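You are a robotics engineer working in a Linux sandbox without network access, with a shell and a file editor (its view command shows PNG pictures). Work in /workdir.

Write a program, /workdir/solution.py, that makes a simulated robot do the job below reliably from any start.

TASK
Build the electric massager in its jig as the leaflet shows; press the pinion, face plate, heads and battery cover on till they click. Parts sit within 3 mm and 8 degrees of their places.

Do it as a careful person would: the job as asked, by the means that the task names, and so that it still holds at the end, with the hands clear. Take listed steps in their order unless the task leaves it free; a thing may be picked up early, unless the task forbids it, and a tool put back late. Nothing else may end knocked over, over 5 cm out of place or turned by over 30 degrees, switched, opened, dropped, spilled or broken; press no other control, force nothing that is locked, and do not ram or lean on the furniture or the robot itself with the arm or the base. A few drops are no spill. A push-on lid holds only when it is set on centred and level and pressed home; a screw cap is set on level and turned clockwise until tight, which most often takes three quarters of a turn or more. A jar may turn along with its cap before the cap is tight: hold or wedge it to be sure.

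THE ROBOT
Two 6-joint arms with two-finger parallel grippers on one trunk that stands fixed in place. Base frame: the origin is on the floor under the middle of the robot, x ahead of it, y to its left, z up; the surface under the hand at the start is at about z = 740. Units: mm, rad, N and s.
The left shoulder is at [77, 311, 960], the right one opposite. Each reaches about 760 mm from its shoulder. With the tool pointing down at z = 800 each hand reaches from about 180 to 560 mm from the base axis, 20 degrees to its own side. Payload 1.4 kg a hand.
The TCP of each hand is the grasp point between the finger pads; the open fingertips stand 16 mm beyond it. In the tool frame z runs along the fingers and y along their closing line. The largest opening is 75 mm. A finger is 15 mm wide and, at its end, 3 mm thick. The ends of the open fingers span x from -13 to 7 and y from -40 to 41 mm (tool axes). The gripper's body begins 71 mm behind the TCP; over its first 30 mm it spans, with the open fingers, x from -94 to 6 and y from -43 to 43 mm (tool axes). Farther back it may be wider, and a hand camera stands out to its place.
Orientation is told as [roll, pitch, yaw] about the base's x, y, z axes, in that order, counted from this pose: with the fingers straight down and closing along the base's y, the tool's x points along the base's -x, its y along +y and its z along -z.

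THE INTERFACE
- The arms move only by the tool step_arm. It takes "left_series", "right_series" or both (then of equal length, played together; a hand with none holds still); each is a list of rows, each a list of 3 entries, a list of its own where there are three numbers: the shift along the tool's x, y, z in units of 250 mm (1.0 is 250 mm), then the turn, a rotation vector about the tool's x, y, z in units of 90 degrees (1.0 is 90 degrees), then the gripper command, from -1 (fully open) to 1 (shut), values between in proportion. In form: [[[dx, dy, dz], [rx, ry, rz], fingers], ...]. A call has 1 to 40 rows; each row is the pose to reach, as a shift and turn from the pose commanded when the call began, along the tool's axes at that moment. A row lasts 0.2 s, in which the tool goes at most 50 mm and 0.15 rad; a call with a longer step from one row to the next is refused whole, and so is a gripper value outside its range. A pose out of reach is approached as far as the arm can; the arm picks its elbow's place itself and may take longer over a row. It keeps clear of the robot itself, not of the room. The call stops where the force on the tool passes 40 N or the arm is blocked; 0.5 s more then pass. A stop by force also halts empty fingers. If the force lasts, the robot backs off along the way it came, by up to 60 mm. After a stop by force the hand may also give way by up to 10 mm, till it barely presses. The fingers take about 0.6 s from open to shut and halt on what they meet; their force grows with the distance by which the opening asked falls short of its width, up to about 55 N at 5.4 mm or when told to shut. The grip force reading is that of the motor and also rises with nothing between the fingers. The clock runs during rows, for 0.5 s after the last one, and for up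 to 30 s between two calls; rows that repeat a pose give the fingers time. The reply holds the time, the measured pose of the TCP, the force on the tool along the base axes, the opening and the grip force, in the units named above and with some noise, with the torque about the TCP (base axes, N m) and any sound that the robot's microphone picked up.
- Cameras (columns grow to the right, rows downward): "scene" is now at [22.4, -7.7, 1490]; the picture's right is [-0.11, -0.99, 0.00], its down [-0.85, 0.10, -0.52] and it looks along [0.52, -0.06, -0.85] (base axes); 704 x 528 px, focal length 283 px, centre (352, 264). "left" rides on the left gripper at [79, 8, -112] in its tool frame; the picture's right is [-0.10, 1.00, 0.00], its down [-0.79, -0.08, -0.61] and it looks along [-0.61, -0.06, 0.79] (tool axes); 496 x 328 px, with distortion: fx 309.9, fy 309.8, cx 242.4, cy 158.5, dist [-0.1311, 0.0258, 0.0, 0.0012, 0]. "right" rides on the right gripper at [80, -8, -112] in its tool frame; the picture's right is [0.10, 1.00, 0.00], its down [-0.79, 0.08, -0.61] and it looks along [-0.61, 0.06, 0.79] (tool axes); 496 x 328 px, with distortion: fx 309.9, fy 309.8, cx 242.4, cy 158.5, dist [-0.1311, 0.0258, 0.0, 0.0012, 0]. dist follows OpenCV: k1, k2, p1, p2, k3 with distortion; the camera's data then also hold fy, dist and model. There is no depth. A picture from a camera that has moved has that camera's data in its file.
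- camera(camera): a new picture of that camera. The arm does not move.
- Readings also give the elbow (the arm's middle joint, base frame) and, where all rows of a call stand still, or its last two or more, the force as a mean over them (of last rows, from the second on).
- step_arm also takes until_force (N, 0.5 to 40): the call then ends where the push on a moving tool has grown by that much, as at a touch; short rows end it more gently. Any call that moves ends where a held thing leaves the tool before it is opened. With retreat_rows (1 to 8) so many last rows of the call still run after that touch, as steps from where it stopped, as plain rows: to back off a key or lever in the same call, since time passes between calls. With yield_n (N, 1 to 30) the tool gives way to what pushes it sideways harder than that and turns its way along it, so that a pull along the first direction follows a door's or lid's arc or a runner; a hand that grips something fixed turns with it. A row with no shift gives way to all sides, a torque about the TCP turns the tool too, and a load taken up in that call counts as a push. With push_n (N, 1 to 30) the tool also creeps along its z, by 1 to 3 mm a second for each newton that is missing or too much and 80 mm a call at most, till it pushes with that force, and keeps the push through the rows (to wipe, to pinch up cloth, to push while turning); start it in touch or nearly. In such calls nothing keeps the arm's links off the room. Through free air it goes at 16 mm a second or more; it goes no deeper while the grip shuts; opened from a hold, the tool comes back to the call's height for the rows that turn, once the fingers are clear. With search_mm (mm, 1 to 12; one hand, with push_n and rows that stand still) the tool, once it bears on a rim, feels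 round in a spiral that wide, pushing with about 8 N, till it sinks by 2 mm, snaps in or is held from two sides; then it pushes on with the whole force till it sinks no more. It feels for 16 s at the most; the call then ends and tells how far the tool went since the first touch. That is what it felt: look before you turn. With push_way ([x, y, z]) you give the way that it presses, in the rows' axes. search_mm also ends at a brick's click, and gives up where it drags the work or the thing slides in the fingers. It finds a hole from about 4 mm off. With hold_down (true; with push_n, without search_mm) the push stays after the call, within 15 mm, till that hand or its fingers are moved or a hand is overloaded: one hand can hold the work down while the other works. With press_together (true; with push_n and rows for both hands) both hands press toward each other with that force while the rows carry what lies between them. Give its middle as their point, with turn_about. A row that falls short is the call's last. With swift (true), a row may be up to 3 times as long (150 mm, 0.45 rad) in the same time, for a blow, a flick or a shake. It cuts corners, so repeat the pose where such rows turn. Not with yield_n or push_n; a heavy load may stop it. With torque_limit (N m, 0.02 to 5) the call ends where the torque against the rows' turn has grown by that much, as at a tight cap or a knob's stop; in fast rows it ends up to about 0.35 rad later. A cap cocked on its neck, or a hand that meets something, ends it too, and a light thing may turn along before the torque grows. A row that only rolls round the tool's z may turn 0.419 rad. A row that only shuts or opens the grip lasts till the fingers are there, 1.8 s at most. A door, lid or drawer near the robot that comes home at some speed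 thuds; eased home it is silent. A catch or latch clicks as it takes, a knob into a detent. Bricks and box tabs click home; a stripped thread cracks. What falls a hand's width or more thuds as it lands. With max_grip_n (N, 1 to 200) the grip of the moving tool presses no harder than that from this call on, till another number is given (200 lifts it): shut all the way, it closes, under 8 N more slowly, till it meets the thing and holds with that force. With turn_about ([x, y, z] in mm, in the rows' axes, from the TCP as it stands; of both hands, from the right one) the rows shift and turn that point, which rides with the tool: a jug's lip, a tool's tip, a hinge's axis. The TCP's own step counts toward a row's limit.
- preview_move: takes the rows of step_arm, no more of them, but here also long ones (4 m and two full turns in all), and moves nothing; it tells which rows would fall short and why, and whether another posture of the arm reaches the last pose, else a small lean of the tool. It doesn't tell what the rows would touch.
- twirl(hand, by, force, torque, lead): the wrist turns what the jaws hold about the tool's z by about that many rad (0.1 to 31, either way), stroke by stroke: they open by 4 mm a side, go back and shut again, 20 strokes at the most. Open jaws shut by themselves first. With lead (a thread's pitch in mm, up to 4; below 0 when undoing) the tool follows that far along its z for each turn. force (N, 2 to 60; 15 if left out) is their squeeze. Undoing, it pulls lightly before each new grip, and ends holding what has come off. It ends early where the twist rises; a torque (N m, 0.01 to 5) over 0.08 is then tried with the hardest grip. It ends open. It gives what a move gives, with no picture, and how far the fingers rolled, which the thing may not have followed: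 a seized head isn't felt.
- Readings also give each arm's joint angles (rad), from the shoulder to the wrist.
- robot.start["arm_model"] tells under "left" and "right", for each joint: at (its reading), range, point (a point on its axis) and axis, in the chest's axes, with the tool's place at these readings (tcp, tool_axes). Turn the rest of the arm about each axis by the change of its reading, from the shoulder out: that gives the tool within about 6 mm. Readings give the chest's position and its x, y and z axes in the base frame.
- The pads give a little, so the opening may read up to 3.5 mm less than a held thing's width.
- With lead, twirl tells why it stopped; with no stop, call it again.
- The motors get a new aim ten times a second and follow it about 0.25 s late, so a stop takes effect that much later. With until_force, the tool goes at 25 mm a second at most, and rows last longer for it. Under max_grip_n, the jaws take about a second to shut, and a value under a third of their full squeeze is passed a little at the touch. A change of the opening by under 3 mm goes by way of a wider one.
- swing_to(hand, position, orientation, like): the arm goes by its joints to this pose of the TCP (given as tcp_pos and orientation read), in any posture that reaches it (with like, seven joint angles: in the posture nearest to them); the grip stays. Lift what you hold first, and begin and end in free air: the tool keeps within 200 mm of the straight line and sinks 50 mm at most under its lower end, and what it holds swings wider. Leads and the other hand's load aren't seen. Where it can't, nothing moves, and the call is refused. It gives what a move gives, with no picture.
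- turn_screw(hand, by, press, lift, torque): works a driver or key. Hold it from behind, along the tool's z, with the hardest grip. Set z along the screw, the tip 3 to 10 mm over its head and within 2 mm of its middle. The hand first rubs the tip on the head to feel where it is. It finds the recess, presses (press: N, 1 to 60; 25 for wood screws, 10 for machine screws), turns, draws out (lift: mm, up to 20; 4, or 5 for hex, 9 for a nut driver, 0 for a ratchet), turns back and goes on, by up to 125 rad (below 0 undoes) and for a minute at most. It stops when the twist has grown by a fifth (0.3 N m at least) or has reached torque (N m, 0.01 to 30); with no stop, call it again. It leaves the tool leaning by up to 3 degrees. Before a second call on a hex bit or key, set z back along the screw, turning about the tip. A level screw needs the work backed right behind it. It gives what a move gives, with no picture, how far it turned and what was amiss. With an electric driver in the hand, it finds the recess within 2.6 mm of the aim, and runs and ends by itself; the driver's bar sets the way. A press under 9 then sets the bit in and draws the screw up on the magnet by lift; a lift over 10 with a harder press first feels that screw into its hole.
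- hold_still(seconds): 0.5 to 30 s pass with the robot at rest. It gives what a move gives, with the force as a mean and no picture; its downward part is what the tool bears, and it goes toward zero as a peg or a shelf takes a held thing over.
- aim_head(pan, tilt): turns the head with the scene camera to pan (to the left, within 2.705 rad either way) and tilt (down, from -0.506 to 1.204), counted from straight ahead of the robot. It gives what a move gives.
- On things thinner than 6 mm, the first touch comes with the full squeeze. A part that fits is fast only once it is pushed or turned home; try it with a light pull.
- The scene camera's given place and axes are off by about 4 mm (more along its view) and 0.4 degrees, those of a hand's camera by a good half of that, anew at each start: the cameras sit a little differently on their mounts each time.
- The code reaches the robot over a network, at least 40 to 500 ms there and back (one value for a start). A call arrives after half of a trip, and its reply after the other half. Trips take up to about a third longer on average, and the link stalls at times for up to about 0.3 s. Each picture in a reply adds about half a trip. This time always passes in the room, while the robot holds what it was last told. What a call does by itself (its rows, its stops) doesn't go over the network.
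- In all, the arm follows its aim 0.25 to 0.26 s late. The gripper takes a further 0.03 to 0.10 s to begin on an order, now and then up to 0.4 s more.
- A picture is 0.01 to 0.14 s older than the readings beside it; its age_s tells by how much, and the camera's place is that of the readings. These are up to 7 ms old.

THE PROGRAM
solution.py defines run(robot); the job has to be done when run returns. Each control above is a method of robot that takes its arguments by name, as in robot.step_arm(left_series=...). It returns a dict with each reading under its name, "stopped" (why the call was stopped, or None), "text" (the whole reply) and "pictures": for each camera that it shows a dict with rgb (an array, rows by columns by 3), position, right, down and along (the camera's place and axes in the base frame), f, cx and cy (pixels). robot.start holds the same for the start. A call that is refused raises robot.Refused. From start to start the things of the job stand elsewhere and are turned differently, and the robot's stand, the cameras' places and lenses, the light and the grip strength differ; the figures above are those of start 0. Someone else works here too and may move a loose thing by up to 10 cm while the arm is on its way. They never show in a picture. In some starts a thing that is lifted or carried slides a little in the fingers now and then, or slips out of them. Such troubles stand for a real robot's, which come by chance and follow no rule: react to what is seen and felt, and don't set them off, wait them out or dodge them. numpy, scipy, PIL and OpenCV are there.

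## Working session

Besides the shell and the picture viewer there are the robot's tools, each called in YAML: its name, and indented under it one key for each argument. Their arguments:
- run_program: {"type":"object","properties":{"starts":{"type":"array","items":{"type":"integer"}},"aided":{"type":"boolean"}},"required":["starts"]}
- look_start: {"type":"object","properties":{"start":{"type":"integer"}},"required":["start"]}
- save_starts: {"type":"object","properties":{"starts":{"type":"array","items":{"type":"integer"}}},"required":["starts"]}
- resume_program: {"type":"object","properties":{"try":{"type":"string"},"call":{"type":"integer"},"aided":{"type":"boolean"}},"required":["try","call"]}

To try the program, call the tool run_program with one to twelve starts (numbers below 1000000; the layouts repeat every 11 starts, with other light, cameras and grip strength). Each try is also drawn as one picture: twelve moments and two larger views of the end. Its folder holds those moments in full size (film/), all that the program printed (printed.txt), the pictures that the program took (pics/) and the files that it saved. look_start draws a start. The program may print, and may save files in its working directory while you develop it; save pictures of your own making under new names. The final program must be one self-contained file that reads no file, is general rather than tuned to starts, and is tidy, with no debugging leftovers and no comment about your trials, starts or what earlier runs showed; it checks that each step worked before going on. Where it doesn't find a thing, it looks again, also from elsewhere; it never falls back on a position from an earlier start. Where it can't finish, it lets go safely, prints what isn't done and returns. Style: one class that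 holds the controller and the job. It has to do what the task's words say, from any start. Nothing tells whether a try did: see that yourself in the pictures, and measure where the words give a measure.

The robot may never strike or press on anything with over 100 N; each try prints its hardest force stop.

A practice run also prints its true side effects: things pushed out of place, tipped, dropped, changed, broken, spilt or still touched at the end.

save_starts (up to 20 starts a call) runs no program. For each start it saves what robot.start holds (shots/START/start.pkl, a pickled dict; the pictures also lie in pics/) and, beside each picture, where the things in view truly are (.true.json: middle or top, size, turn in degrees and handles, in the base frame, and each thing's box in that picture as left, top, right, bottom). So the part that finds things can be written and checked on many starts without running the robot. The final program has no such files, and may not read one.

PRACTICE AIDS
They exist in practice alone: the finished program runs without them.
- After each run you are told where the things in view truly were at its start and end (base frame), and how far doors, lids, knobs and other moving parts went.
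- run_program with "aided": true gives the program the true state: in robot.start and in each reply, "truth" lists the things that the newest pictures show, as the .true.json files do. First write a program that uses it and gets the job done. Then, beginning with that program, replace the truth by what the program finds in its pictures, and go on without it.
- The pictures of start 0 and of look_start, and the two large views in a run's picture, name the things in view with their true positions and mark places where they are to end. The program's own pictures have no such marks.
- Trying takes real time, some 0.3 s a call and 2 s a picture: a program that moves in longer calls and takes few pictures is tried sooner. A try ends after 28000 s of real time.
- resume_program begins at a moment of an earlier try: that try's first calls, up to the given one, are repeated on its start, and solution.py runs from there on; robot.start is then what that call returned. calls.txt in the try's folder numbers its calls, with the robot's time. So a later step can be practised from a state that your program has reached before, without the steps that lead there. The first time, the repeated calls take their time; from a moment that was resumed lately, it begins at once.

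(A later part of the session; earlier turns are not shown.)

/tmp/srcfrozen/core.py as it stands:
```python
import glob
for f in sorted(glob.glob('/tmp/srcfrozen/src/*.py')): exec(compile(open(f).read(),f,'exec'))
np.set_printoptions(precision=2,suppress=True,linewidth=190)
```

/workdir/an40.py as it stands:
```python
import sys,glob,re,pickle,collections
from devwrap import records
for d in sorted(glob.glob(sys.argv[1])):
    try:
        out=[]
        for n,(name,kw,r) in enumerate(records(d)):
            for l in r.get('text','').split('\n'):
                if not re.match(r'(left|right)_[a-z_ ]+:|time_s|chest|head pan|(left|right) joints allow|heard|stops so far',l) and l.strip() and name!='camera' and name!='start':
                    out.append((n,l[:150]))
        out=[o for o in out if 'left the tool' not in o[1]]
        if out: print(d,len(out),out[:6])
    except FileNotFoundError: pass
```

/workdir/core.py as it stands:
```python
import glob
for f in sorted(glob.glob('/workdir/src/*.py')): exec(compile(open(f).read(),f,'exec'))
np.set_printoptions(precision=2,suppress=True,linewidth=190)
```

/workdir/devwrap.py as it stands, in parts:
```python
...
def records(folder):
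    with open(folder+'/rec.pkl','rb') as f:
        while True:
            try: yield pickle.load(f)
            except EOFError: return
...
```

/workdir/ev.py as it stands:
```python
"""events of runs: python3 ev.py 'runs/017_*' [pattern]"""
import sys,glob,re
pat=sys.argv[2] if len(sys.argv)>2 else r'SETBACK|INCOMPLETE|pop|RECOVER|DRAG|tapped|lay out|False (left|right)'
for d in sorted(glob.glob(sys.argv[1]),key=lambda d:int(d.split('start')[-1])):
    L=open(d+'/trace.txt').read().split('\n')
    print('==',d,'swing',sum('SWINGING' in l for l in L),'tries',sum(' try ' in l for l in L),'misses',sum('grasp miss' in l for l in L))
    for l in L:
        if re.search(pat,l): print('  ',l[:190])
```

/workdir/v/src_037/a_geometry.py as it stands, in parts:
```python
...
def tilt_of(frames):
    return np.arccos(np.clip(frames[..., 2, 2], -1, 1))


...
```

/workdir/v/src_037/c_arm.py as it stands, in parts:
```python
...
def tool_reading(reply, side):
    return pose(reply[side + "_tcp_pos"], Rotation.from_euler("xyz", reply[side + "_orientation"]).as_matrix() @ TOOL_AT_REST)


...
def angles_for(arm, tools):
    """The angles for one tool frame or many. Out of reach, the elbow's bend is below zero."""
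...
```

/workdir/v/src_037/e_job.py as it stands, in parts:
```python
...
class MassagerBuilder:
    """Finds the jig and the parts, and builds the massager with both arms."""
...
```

```bash
cd /workdir && for n in 4002 4005 4006 4007; do python3 ev.py runs/037_start$n 'FAR|SETBACK|INCOMPLETE|RESTART|found|PLAN .*\[(5[1-9]|60)\.[0-9] ' | cut -c1-190 | head -34; done;  python3 ev.py runs/037_start4004 '.' | awk '$1>=80 && $1<=90' | cut -c1-150; python3 an40.py 'runs/037_*' | cut -c1-500
```

```text
== runs/037_start4002 swing 12 tries 24 misses 35
    52 t137 found 14 1 
    52 t137 FAR motor [732.0 547.5] [242.7 432.3] 716.0 
    52 t137 PLAN motor False left 24 [54.0 54.0] False [9.1 9.6] 0.92 [482.7 298.5] [732.0 547.5] [0.00 0.00] 
    65 t174 FAR gear [731.2 -229.6] [241.9 -344.8] 674.7 
    65 t174 PLAN gear False right 12 [54.3 54.3] False [3.2 4.4] 1.0 [350.6 271.0] [731.2 -229.6] [0.00 0.00] 
    79 t213 NO FAR SPOT head 
    79 t213 FAR switch [648.7 555.0] [159.3 439.8] 641.4 
    95 t266 RESTART 
   119 t333 found 14 
   119 t333 PLAN motor False left 24 [54.0 54.0] False [9.1 9.6] 2.1 [729.3 547.2] [470.0 460.0] [0.00 0.00] 
   153 t405 SETBACK the pinion isn't where it was 
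   228 t562 SETBACK the gear isn't where it was 
   231 t567 PLAN gear False right 12 [54.3 54.3] False [4.6 6.6] 2.7 [731.6 -228.9] [350.0 -40.0] [0.00 0.00] 
   477 t1098 SETBACK the battery cover isn't seen in the fingers 
== runs/037_start4005 swing 13 tries 11 misses 81
    43 t123 found 14 1 
    43 t123 FAR motor [743.3 384.9] [201.2 368.3] 688.8 
    43 t123 PLAN motor False left 24 [51.8 51.8] False [12.9 9.6] 1.2 [408.5 -184.3] [743.3 384.9] [0.00 0.00] 
    55 t155 FAR gear [731.3 462.8] [189.1 446.2] 690.9 
    55 t155 PLAN gear False left 12 [54.3 54.3] False [2.7 6.9] 0.59 [565.1 -175.0] [731.3 462.8] [0.00 0.00] 
    72 t196 FAR head [774.6 -181.4] [232.5 -198.0] 724.6 
    72 t196 PLAN head False right 26 [52.2 52.2] False [3.9 3.1] 0.76 [435.9 -111.1] [774.6 -181.4] [0.00 0.00] 
    90 t238 FAR switch [774.5 -379.1] [232.4 -395.8] 719.1 
   102 t266 SETBACK the switch isn't where it was 
   105 t273 RESTART 
   120 t318 found 14 
   122 t325 SETBACK the motor is out of reach for this grasp 
   125 t331 PLAN motor False left 24 [56.3 56.3] False [6.4 6.9] 2.1 [749.3 385.3] [490.0 220.0] [0.00 0.00] 
   137 t356 SETBACK the hand doesn't get to the motor 
   142 t366 SETBACK the motor is out of reach for this grasp 
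   145 t372 PLAN motor False left 24 [56.3 56.3] False [6.4 6.9] 2.0 [750.5 386.2] [490.0 220.0] [0.00 0.00] 
   259 t628 PLAN gear False left 12 [54.3 54.3] False [7.7 6.9] 2.7 [737.5 466.8] [410.0 -60.0] [0.00 0.00] 
   265 t644 SETBACK the gear is out of reach for this grasp 
   268 t649 PLAN gear False left 12 [56.5 56.5] False [4.8 3.6] 2.7 [743.5 465.6] [410.0 -60.0] [0.00 0.00] 
   388 t922 SETBACK the head is out of reach for this grasp 
   391 t928 PLAN head False right 26 [52.2 52.2] False [4.2 3.1] 2.6 [776.7 -187.1] [490.0 -200.0] [0.00 0.00] 
   394 t936 INCOMPLETE stopped in row 9 (right hand): the force on the tool passed its limit at 40 N (the readings are from after the stop); the commanded pose is now the measured one 38.3  
   394 t936 SETBACK the right arm was stopped on its way 
== runs/037_start4006 swing 3 tries 14 misses 39
    53 t154 found 14 1 
    53 t154 FAR pinion [749.9 228.9] [157.4 112.8] 693.5 
    53 t154 PLAN pinion False left 12 [53.6 53.6] False [2.6 2.9] 0.55 [700.1 189.1] [749.9 228.9] [0.00 0.00] 
    68 t190 FAR gear [749.8 302.6] [157.3 186.5] 689.8 
    68 t190 PLAN gear False left 12 [54.3 54.3] False [5.7 3.9] 0.98 [440.8 272.6] [749.8 302.6] [0.00 0.00] 
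    80 t220 FAR battery [767.8 -152.6] [175.4 -268.8] 723.0 
    80 t220 PLAN battery False right 18 [52.9 52.9] False [5.6 6.1] 0.69 [508.8 -50.3] [767.8 -152.6] [0.00 0.00] 
    95 t261 FAR face plate [779.3 -272.9] [186.8 -389.0] 719.8 
    95 t261 PLAN face plate False right 16 [54.5 54.5] False [2.2 2.7] 0.24 [648.2 -92.8] [779.3 -272.9] [0.00 0.00] 
   113 t299 RESTART 
   138 t374 found 15 
   154 t412 PLAN pinion False left 12 [51.3 51.3] False [3.7 6.1] 2.7 [745.5 228.7] [490.0 320.0] [0.00 0.00] 
   156 t418 SETBACK the pinion is out of reach for this grasp 
   159 t425 PLAN pinion False left 12 [53.6 53.6] False [3.7 2.9] 2.6 [753.3 230.5] [490.0 320.0] [0.00 0.00] 
   263 t654 PLAN gear False left 12 [52.0 52.0] False [10.6 9.5] 2.7 [749.4 306.2] [490.0 320.0] [0.00 0.00] 
   293 t721 PLAN face plate False right 16 [54.5 54.5] False [2.2 2.7] 2.6 [782.2 -265.6] [410.0 140.0] [0.00 0.00] 
   296 t735 SETBACK the face plate is out of reach for this grasp 
   469 t1161 SETBACK the battery isn't where it was 
== runs/037_start4007 swing 5 tries 14 misses 49
    50 t144 found 14 1 
    50 t144 FAR gear [771.1 -286.7] [179.4 -301.4] 711.2 
    50 t144 PLAN gear False right 12 [52.0 52.0] False [8.4 8.7] 1.1 [466.0 14.9] [771.1 -286.7] [0.00 0.00] 
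    66 t181 FAR head [691.6 -12.6] [99.9 -27.2] 694.0 
    66 t181 PLAN head False right 26 [52.2 52.2] False [1.6 2.1] 0.12 [501.0 -106.2] [691.6 -12.6] [0.00 0.00] 
    79 t212 FAR battery cover [776.7 -371.3] [185.0 -385.9] 720.3 
    79 t212 PLAN battery cover False right 54 [51.3 51.3] False [8.0 8.5] 1.0 [469.3 -310.9] [776.7 -371.3] [0.00 0.00] 
    95 t247 FAR pinion [758.9 424.0] [167.2 409.4] 709.9 
    95 t247 PLAN pinion False left 12 [51.3 51.3] False [5.4 5.9] 1.1 [650.8 414.3] [758.9 424.0] [0.00 0.00] 
   113 t290 RESTART 
   180 t500 found 13 
   187 t527 SETBACK the motor isn't where it was 
   209 t573 PLAN pinion False left 12 [51.3 51.3] False [5.4 5.9] 2.7 [758.7 420.8] [510.0 280.0] [0.00 0.00] 
   211 t580 SETBACK the pinion is out of reach for this grasp 
   214 t586 PLAN pinion False left 12 [53.6 53.6] False [4.7 2.8] 2.6 [763.0 428.9] [510.0 280.0] [0.00 0.00] 
   309 t789 SETBACK the gear is out of reach for this grasp 
   312 t795 PLAN gear False right 12 [54.3 54.3] False [5.3 5.4] 2.6 [773.3 -286.1] [490.0 -200.0] [0.00 0.00] 
   344 t863 PLAN face plate False right 16 [52.2 52.2] False [4.9 5.4] 2.6 [768.3 -196.5] [430.0 60.0] [0.00 0.00] 
   347 t869 SETBACK the face plate is out of reach for this grasp 
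   350 t875 PLAN face plate False right 16 [54.5 54.5] False [2.6 2.1] 2.5 [773.2 -201.2] [430.0 60.0] [0.00 0.00] 
   360 t894 SETBACK the face plate is out of reach for this grasp 
   452 t1129 SETBACK the head is out of reach for this grasp 
   455 t1135 PLAN head False right 26 [52.2 52.2] False [2.1 2.1] 2.5 [694.3 -12.8] [490.0 -200.0] [0.00 0.00] 
   546 t1352 SETBACK the battery cover is out of reach for this grasp 
   549 t1359 PLAN battery cover False right 54 [51.3 51.3] False [9.1 8.5] 1.6 [785.1 -374.1] [489.9 -219.9] [0.00 0.00] 
    80 t211 sight head 0.61 0.33 180 [1.5 -2.1 0.38 -0.12 -0.15 -4.8] 
    80 t211 FAR battery cover [766.2 329.8] [228.7 315.7] 706.9 
    80 t211 PLAN battery cover False left 56 [51.3 51.3] False [8.7 9.2] 0.92 [408.3 -169.8] [766.2 329.8] [0.00 0.00] 
    83 t226 sight battery cover 0.74 0.33 170 [1.2 -0.06 4.4 -0.17 0.15 -0.74] 
    85 t231 sight battery cover 0.53 0.21 193 [-1.9 0.21 0.29 -0.14 0.18 0.15] 
    85 t231 grasp miss [-1.3 3.2 -3.1 0.53 0.04 0.27] 
    87 t234 sight battery cover 0.66 0.21 190 [-0.86 -0.31 -0.01 -0.07 0.00 -0.13] 
    87 t234 grasp miss [-0.54 0.18 0.38 -0.20 -0.24 -0.01] 
    88 t236 gripped 0.00 40.1 
    88 t236 SETBACK the battery cover isn't gripped well 
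runs/037_start4005 1 [(394, 'stopped in row 9 (right hand): the force on the tool passed its limit at 40 N (the readings are from after the stop); the commanded pose is now the me')]
```

```bash
cd /workdir && python3 ev.py runs/037_start4005 '.' | awk '($1>=122 && $1<=150) || ($1>=385 && $1<=398)' | grep -v -E "new |SWING" | cut -c1-170; cat > an43.py <<'E'
from devwrap import *
d=sys.argv[1];R=list(records(d));b=MassagerBuilder(Record(start=R[0][2]))
for n in map(int,sys.argv[2:]):
    name,kw,r=R[n]
    if name!='step_arm': continue
    side=list(kw)[0].split('_')[0];arm=b.arms[side=='right']
    t=tool_reading(r,side);a=angles_for(arm,t)
    print(n,side,'tcp',t[:3,3].round(1),'lean',np.degrees(np.pi-tilt_of(t)).round(1),'ang',a.round(3),r[side+'_contact_force'],len(kw[side+'_series']))
    print('   rows',[ (t[:3,:3]@np.array(x[0])*250).round().astype(int).tolist() for x in kw[side+'_series']][:22])
E
python3 an43.py runs/037_start4005 392 394; grep calibrated runs/037_start4005/trace.txt
```

```text
   122 t325 sight motor 0.51 0.33 150 [3.3 -1.9 3.0 -0.02 0.05 0.02] 
   122 t325 SETBACK the motor is out of reach for this grasp 
   125 t331 PLAN motor False left 24 [56.3 56.3] False [6.4 6.9] 2.1 [749.3 385.3] [490.0 220.0] [0.00 0.00] 
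   127 t335 sight motor 0.47 0.33 121 [-1.9 -0.30 1.3 -0.11 -0.06 -0.01] 
   129 t339 sight motor 0.37 0.36 149 [1.4 -3.2 3.4 0.09 0.03 0.01] 
   129 t339 grasp miss [-1.7 -3.0 -1.5 -0.05 0.90 0.10] 
   131 t343 sight motor 0.39 0.36 149 [-0.89 -0.42 0.03 -0.04 0.01 -0.00] 
   131 t343 grasp miss [-2.0 -2.1 -2.5 -0.26 0.41 -0.23] 
   133 t347 sight motor 0.41 0.36 149 [-4.2 1.2 1.4 -0.19 0.06 0.02] 
   133 t347 grasp miss [-3.6 1.3 4.1 0.30 -0.34 -0.07] 
   135 t351 sight motor 0.46 0.36 150 [-4.1 0.76 0.89 -0.22 0.08 0.04] 
   135 t351 grasp miss [-3.7 2.2 3.6 0.03 -0.07 -0.07] 
   137 t356 sight motor 0.53 0.21 149 [-5.0 0.96 -2.7 0.30 0.08 -0.30] 
   137 t356 grasp miss [-8.3 -0.08 -9.4 -0.04 0.68 0.12] 
   137 t356 SETBACK the hand doesn't get to the motor 
   140 t361 PLAN motor False left 24 [50.0 50.0] False [9.0 15.0] 2.1 [739.2 383.7] [490.1 220.0] [0.00 0.00] 
   142 t366 sight motor 0.56 0.33 150 [2.5 1.4 -0.01 -0.01 0.06 0.02] 
   142 t366 SETBACK the motor is out of reach for this grasp 
   145 t372 PLAN motor False left 24 [56.3 56.3] False [6.4 6.9] 2.0 [750.5 386.2] [490.0 220.0] [0.00 0.00] 
   147 t376 sight motor 0.43 0.33 122 [-4.9 0.34 0.84 0.07 0.08 0.03] 
   149 t381 sight motor 0.45 0.21 117 [-1.1 0.07 0.87 -0.05 0.13 0.01] 
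   149 t381 grasp miss [-0.10 -0.38 3.1 -0.03 -0.22 -0.25] 
   385 t916 PLAN head False right 26 [50.0 50.0] False [4.8 5.3] 2.7 [766.1 -190.9] [490.0 -200.0] [0.00 0.00] 
   388 t922 sight head 0.63 0.33 174 [10.6 3.8 3.3 -0.12 -0.13 3.0] 
   388 t922 SETBACK the head is out of reach for this grasp 
   391 t928 PLAN head False right 26 [52.2 52.2] False [4.2 3.1] 2.6 [776.7 -187.1] [490.0 -200.0] [0.00 0.00] 
   393 t933 sight head 0.73 0.33 139 [4.5 4.8 -1.5 -0.06 -0.03 0.87] 
   394 t936 INCOMPLETE stopped in row 9 (right hand): the force on the tool passed its limit at 40 N (the readings are from after the stop); the commanded pose is now the
   394 t936 SETBACK the right arm was stopped on its way 
   397 t942 PLAN battery cover False right 56 [25.0 25.0] False [15.0 15.0] 2.9 [510.2 -366.0] [490.0 -220.0] [0.00 0.00] 
   398 t946 SYNC before right [-1.7 53.3 -43.1 43.7 0.07 -0.24] 
392 right tcp [ 761.3 -181.7  832.7] lean 58.4 ang [0.17 1.36 0.29 0.48 0.02 0.04] [5.4, 1.0, 1.2] 11
   rows [[-1, 0, 0], [-1, 0, 12], [-2, 4, 20], [3, 6, 27], [5, 5, 16], [6, 7, 1], [8, 8, -16], [10, 8, -30], [11, 8, -40], [11, 9, -45], [11, 9, -46]]
394 right tcp [ 747.4 -183.5  779.7] lean 53.9 ang [0.17 1.41 0.33 0.45 0.01 0.03] [-1.1, 0.1, 1.6] 14
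   rows [[0, 0, 0], [1, 1, 2], [3, 2, 2], [4, 3, -3], [4, 3, -12], [4, 3, -18], [3, 3, -21], [7, 3, -19], [8, 5, -21], [8, 6, -23], [8, 6, -26], [8, 6, -28], [8, 6, -31], [8, 6, -32]]
 19 t44 calibrated 6 [-0.10 0.49 0.15 -3.1 -2.3 -1.7 -0.07 0.08 0.11] [-10.6 -3.3 5.8] [-3.0 0.84 3.2 -0.02 0.00 0.03] [543.5 16.0 740.0] 0.44 
 32 t86 calibrated 6 [-0.34 0.34 0.09 5.3 -1.8 -2.3 0.08 -0.14 -0.06] [25.7 -2.8 -3.1] [-4.3 -0.92 3.9 0.04 -0.01 -0.02] [542.1 16.7 740.0] 0.43 
```

```bash
cd /workdir && cat src/d_finding.py
```

```text
# ---------------------------------------------------------------- finding things on the table

CELL = 1.5
WASHED_OUT = 243


def likeness(colours, looks):
    """How well the colours suit the mark, from 0 to 1."""
    logs = np.log(colours + 8)
    result = np.clip((colours.max(-1) - looks.bright) / 20 + 0.5, 0, 1)
    for channel, (low, high) in ((0, looks.red), (2, looks.blue)):
        tint = logs[..., channel] - logs[..., 1]
        low = np.where(looks.pale & (colours[..., channel] > WASHED_OUT), -0.06, low)
        result = result * np.clip(np.minimum(tint - low, high - tint) / 0.08 + 0.5, 0, 1)
    return result


def table_grid(low, high, cell):
    return np.stack(np.meshgrid(np.arange(low[0], high[0], cell), np.arange(low[1], high[1], cell), [TABLE]), -1)[:, :, 0]


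def rim_score(colours, radius):
    """How much of a circle of this radius (cells) round each cell is an edge."""
    slopes = [cv2.Scharr(colours, -1, *order) / 32 for order in ((1, 0), (0, 1))]
    score = np.zeros(colours.shape[:2], np.float32)
    for angle in np.arange(10) * np.pi / 10:
        cos, sin = float(np.cos(angle)), float(np.sin(angle))
        across, along = (cv2.transform(cv2.multiply(slope, slope), np.full((1, 3), 1 / 3))
                         for slope in (cos * slopes[0] + sin * slopes[1], cos * slopes[1] - sin * slopes[0]))
        edge = np.sqrt(across / (across + 4 * along + 60))
        for way in (-radius, radius):
            score += cv2.warpAffine(edge, np.array([[1, 0, way * cos], [0, 1, way * sin]]), edge.shape[::-1]) / 20
    return score


def marked_spots(view, looks, grid):
    """The points of a grid on the table at which the view shows the mark, the clearest first."""
    cell = grid[0, 1, 0] - grid[0, 0, 0]
    pixels = project(view, grid + Z * looks.height)
    colours = colours_at(view.smooth, pixels)
    steps = np.arange(-(looks.radii[1] // cell), looks.radii[1] // cell + 1) * cell
    out = np.hypot(steps, steps[:, None])
    kernel = np.float32((out >= looks.radii[0]) & (out <= looks.radii[1]))
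    shown = in_picture(view, pixels, 2)
    score = cv2.filter2D(np.float32(likeness(colours, looks) * shown), -1, kernel / kernel.sum())
    good = shown & (score > looks.share)
    if looks.rim and good.any():
        score = np.minimum(score, 0.75) / 0.75 * rim_score(colours, looks.rim / cell)
        good &= score > 0.45
    score = cv2.GaussianBlur(score, (0, 0), 0.7 if looks.rim else 0.2 * looks.radii[1] / cell + 0.3)
    good &= score >= cv2.dilate(score, np.ones((2 * int(max(8, 0.7 * looks.radii[1]) / cell) + 1,) * 2))
    return grid[good][np.argsort(-score[good])]


def odd_spots(view, part, grid):
    """The points over a grid on the table at which the view shows something of the part's size, the clearest first."""
    points = grid + Z * min(part.radius, part.height / 2, 12)
    colours = 60 * np.log(colours_at(view.smooth, project(view, points)) + 25)
    free = cv2.erode(np.float32(unblocked(view, points.reshape(-1, 3)).reshape(points.shape[:2])), np.ones((5, 5)))
    dx, dy = (cv2.Scharr(colours, -1, *order) / 32 for order in ((1, 0), (0, 1)))
    products = np.stack([(dx * dx).mean(-1), (dy * dy).mean(-1), (dx * dy).mean(-1)], -1)
    products *= (free / (products[..., 0] + products[..., 1] + 12))[..., None]
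    size = 0.7 * max(part.radius, part.height / 2) / (grid[0, 1, 0] - grid[0, 0, 0])
    xx, yy, xy = np.moveaxis(cv2.GaussianBlur(products, (0, 0), size), -1, 0)
    score = (xx + yy) / 2 - np.hypot((xx - yy) / 2, xy)
    good = (score > 0.025) & (score >= cv2.dilate(score, np.ones((2 * int(size) + 1,) * 2)))
    return points[good][np.argsort(-score[good])]


def colours_on(view, part, frame, points):
    """The colours of those of a part's points that the view shows."""
    points = points[~hidden(points, carry(inverse(frame), view.frame[:3, 3]), part.shape.solids, -1.0)]
    points = carry(frame, points)
    return colours_at(view.smooth, project(view, points))[unblocked(view, points)]


def badge_seen(view, part, frame):
    """1 if a part at this frame shows its badge, -1 if it should and doesn't, else 0."""
    to_eye = unit(view.frame[:3, 3] - frame[:3, 3])
    colours = [colours_on(view, part, frame, samples[:, :3]) for samples in part.mark.badge or ()]
    if not colours or min(map(len, colours)) < 4 or to_eye @ frame[:3, 2] < 0.2:
        return 0
    badge, round_it = (np.median(np.log((rgb[:, :2].mean(1) + 8) / (rgb[:, 2] + 8))) for rgb in colours)
    return 1 if badge > round_it + 0.08 or (part.mark.pale and np.median(colours[1][:, 2]) > WASHED_OUT) else -1


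def shows_mark(view, part, frame):
    """Whether a standing part at this frame has its colours."""
    looks = part.mark
    points = carry(frame, np.vstack([ring(radius, looks.height)[:, :3] for radius in np.linspace(*looks.radii, 5)[1:]]))
    colours = colours_at(view.smooth, project(view, points))[unblocked(view, points)]
    badge = badge_seen(view, part, frame)
    return badge > 0 if badge else len(colours) < 8 or likeness(colours, looks).mean() > 0.6 * looks.share


def on_sight_line(view, frame, height, point):
    """The frame shifted along the table till the view shows its point of this height where it shows that point."""
    eye, own = view.frame[:3, 3], carry(frame, Z * height)
    return pose(eye + (point - eye) * (own[2] - eye[2]) / (point[2] - eye[2]) - own) @ frame


def onto_table(view, part, frame):
    """The frame of a part at rest on the table that looks most like this one in the view."""
    return on_sight_line(view, settled(part, frame), part.height / 2, carry(frame, Z * part.height / 2))


def strangeness(view, points, spot, size):
    """How unlike the table round a thing of this size at the spot the view shows the points, from 0 to 1."""
    def tints(points):
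        return np.log(colours_at(view.smooth, project(view, points)) + 15) @ [[1, 0, 0], [-1, -1, 0.25], [0, 1, 0]]

    around = table_grid(spot[:2] - 2 * size - 80, spot[:2] + 2 * size + 80, 2.0).reshape(-1, 3)
    around = around[np.linalg.norm(np.cross(around - spot, unit(spot - view.frame[:3, 3])), axis=1) > 1.8 * size]
    distances, _ = KDTree(tints(around[unblocked(view, around)]).reshape(-1, 3)).query(tints(points), [6])
    return np.clip(distances[:, 0] / 0.05 - 0.7, 0, 1)


def dropped_at(view, part, spot, unexpected):
    """The best fit of a part whose middle is near the spot, standing or in any way in which it may have fallen.
    Its outline, the patch that differs from the table and its colours all count, and whether the frame is unexpected."""
    eye, size = view.frame[:3, 3], max(part.radius, part.height / 2)
    steps = np.linspace(-2, 2, 49) * size
    screen = spot + np.array(list(itertools.product(steps, steps))) @ view.frame[:3, :2].T
    screen = screen[unblocked(view, screen)]
    strange = strangeness(view, screen, spot, size)
    coloured = likeness(colours_at(view.smooth, project(view, screen)), part.fallen.looks or part.mark)
    if strange @ coloured < 25:
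        return Record(frame=pose(spot), match=0.0, count=0)

    def bonus(frame):
        under = hidden(carry(inverse(frame), 1.5 * screen - 0.5 * eye), carry(inverse(frame), eye), part.shape.solids, -0.3)
        overlap = strange[under].sum() / (1 + under.sum() + strange[~under].sum())
        return (0.8 * overlap + 0.4 * coloured[under].sum() / (1 + under.sum()) + 0.12 * badge_seen(view, part, frame)
                - 0.1 * unexpected(frame) - 0.6)

    frames = [resting(part, spot, heading, tilt, spin) for tilt in part.fallen.tilts if tilt < 3
              for spin in part.fallen.spins for heading in np.arange(0, 6.2, 0.22)]
    frames += [resting(part, spot, heading, tilt, 0.0) for tilt in (0, *part.fallen.tilts) if not 0 < tilt < 3
               for heading in np.arange(0, part.shape.period + 0.01, 0.15)]
    frames = [on_sight_line(view, frame, part.height / 2, spot) for frame in frames]
    pixels, trust = size * view.focal[0] / np.linalg.norm(spot - eye), trust_of(8, 8, 2, 3, 3, 8)
    coarse = brightened(view, min(1.0, 16 / pixels))
    found = locate(part.shape, coarse, frames, min(pixels + 4, 19), trust, count=12, bonus=bonus)
    frame = onto_table(view, part, found.frame)
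    found.frame = locate(part.shape, view, spun(frame, tooth_turns(part.shape)), 3, trust).frame
    return found


def jig_in_scene(view):
    """The jig's frame as a picture of the head's camera shows it, or None."""
    best = Record(match=0.3, frame=None)
    for spot in marked_spots(view, CUP_MARK, table_grid((200, -700), (850, 700), 3.0))[:3]:
        found = locate(JIG, view, spun(pose(spot), YAWS), 9, trust_of(8, 8, 4, 0.5, 0.5, 5))
        best = max(best, found, key=lambda found: found.match)
    if best.frame is None:
        return None
    return on_sight_line(view, upright(Z * TABLE, yaw_of(best.frame)), 35, carry(best.frame, Z * 35))


def leaflet_in_scene(view, jig):
    """The standing leaflet as a list of one frame with solids; empty if the picture shows none."""
    grid = table_grid(jig[:2, 3] - [0, 600], jig[:2, 3] + 600, 3.0)
    paper = mark(0, None, (-0.1, 0.25), (-0.35, 0.15), 0.7 * np.percentile(view.smooth.max(-1), 99))
    white = likeness(colours_at(view.smooth, project(view, grid)), paper) > 0.5
    white = cv2.morphologyEx(np.uint8(white), cv2.MORPH_CLOSE, np.ones((5, 5)))
    _, labels, stats, _ = cv2.connectedComponentsWithStats(white)
    for label in 1 + np.flatnonzero(stats[1:, cv2.CC_STAT_AREA] > 5000):
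        card = labels == label
        front = grid[card.any(1), :][np.arange(card.any(1).sum()), card.argmax(1)[card.any(1)]]
        lines = [(start, turn(Z * yaw) @ X) for start in front[::8] for yaw in np.radians(np.arange(-30, 31, 1.5))]
        start, back = max(lines, key=lambda line: (np.abs((front - line[0]) @ line[1]) < 5).sum())
        frame = upright(start, np.arctan2(back[1], back[0]))
        local = carry(inverse(frame), front)
        ends = np.percentile(local[np.abs(local[:, 0]) < 7, 1], [0, 100])
        if 250 < ends[1] - ends[0] < 550 and 100 < (start - jig[:3, 3]) @ back < 450:
            corners = [(x, y, z) for x, z in ((-4, 0), (60, 290), (180, 290), (180, 0)) for y in ends + [-8, 8]]
            return [(frame, [hull(np.array(corners))])]
    return []
```

```bash
cd /workdir && ls && wc -l src/*.py && grep -n "far_grip" src/*.py | head -30
```

```text
__pycache__
an1.py
an10.py
an11.py
an12.py
an13.py
an14.py
an15.py
an16.py
an17.py
an2.py
an20.py
an21.py
an22.py
an23.py
an3.py
an30.py
an31.py
an32.py
an4.py
an40.py
an41.py
an42.py
an43.py
an5.py
an6.py
an7.py
an8.py
an9.py
ba0.py
build.py
cal_fing.py
cal_jig.py
cal_parts.py
core.py
data.py
dbg.py
dev0.py
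devwrap.py
dump
dumpv.py
dv.py
ed.py
ev.py
exp1.py
geo.py
hv.py
kin.py
mkh.py
mkstate.py
mkv2.py
mkviews.py
mont.py
ovm.py
pics
refit.py
rp.py
rpl.py
rpl2.py
runs
sc.py
shots
solution.py
src
start0
stub.sh
t1.py
t10.py
t11.py
t12.py
t13.py
t14.py
t15.py
t16.py
t17.py
t18.py
t19.py
t2.py
t20.py
t21.py
t22.py
t23.py
t3.py
t30.py
t31.py
t32.py
t4.py
t5.py
t6.py
t7.py
t8.py
t9.py
tinsp.py
tplan.py
tplan2.py
treach.py
treach2.py
treseat.py
truth.py
tstock.py
v
   397 src/a_geometry.py
   427 src/b_shapes.py
   153 src/c_arm.py
   180 src/d_finding.py
  1118 src/e_job.py
  2275 total
src/b_shapes.py:296:def far_grip(width, low, yaw=None, aheads=(1.0,), skews=(0, 5)):
src/b_shapes.py:309:def part(name, form, looks, grips, far_grips, seats, fallen, entry, inside, press, clear=None, press_at=None, symmetry=0.0,
src/b_shapes.py:317:    return Record(name=name, shape=form, mark=looks, grips=grips, far_grips=far_grips, seats=seats, fallen=fallen,
src/b_shapes.py:327:             [grip(24, 23)], [far_grip(24, 22)], [upright((0, 0, 16.3))], falls(18, [90], 22, looks=GREY),
src/b_shapes.py:331:              [grip(12, 7.5)], [far_grip(12, 7.5)], [upright((0, 0, 47.2))], falls(2.4, [109, 180], 48),
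src/b_shapes.py:335:            [grip(12, 13, leeway=2.5)], [far_grip(12, 16, aheads=(2.0,))],
src/b_shapes.py:340:             [grip(16, 9, leeway=1.8)], [far_grip(16, 10)], [upright((0, 0, 55.6))], falls(4, [], 0),
src/b_shapes.py:344:            [grip(26, 2.5, aheads=(3.0,), leeway=1.6)], [far_grip(26, 3.5, aheads=(3.0,))],
src/b_shapes.py:350:              [far_grip(16, 6.5, np.pi / 2, (1.0, -12.0), SKEWS), far_grip(42, 6.5, 0.0, skews=(0,))],
src/b_shapes.py:358:               [far_grip(18, 12, np.pi / 2, (1.0, -12.0), SKEWS), far_grip(42, 12, 0.0, skews=(0,))],
src/b_shapes.py:364:             [far_grip(54, 14, np.pi / 2, (-12.0, -20.0), SKEWS[:3]), far_grip(56, 14, 0.0, (-12.0, -20.0), SKEWS[:3])],
src/e_job.py:658:        return self.best_transfer(thing, source, goals, part.far_grips if far else part.grips, seated)
```

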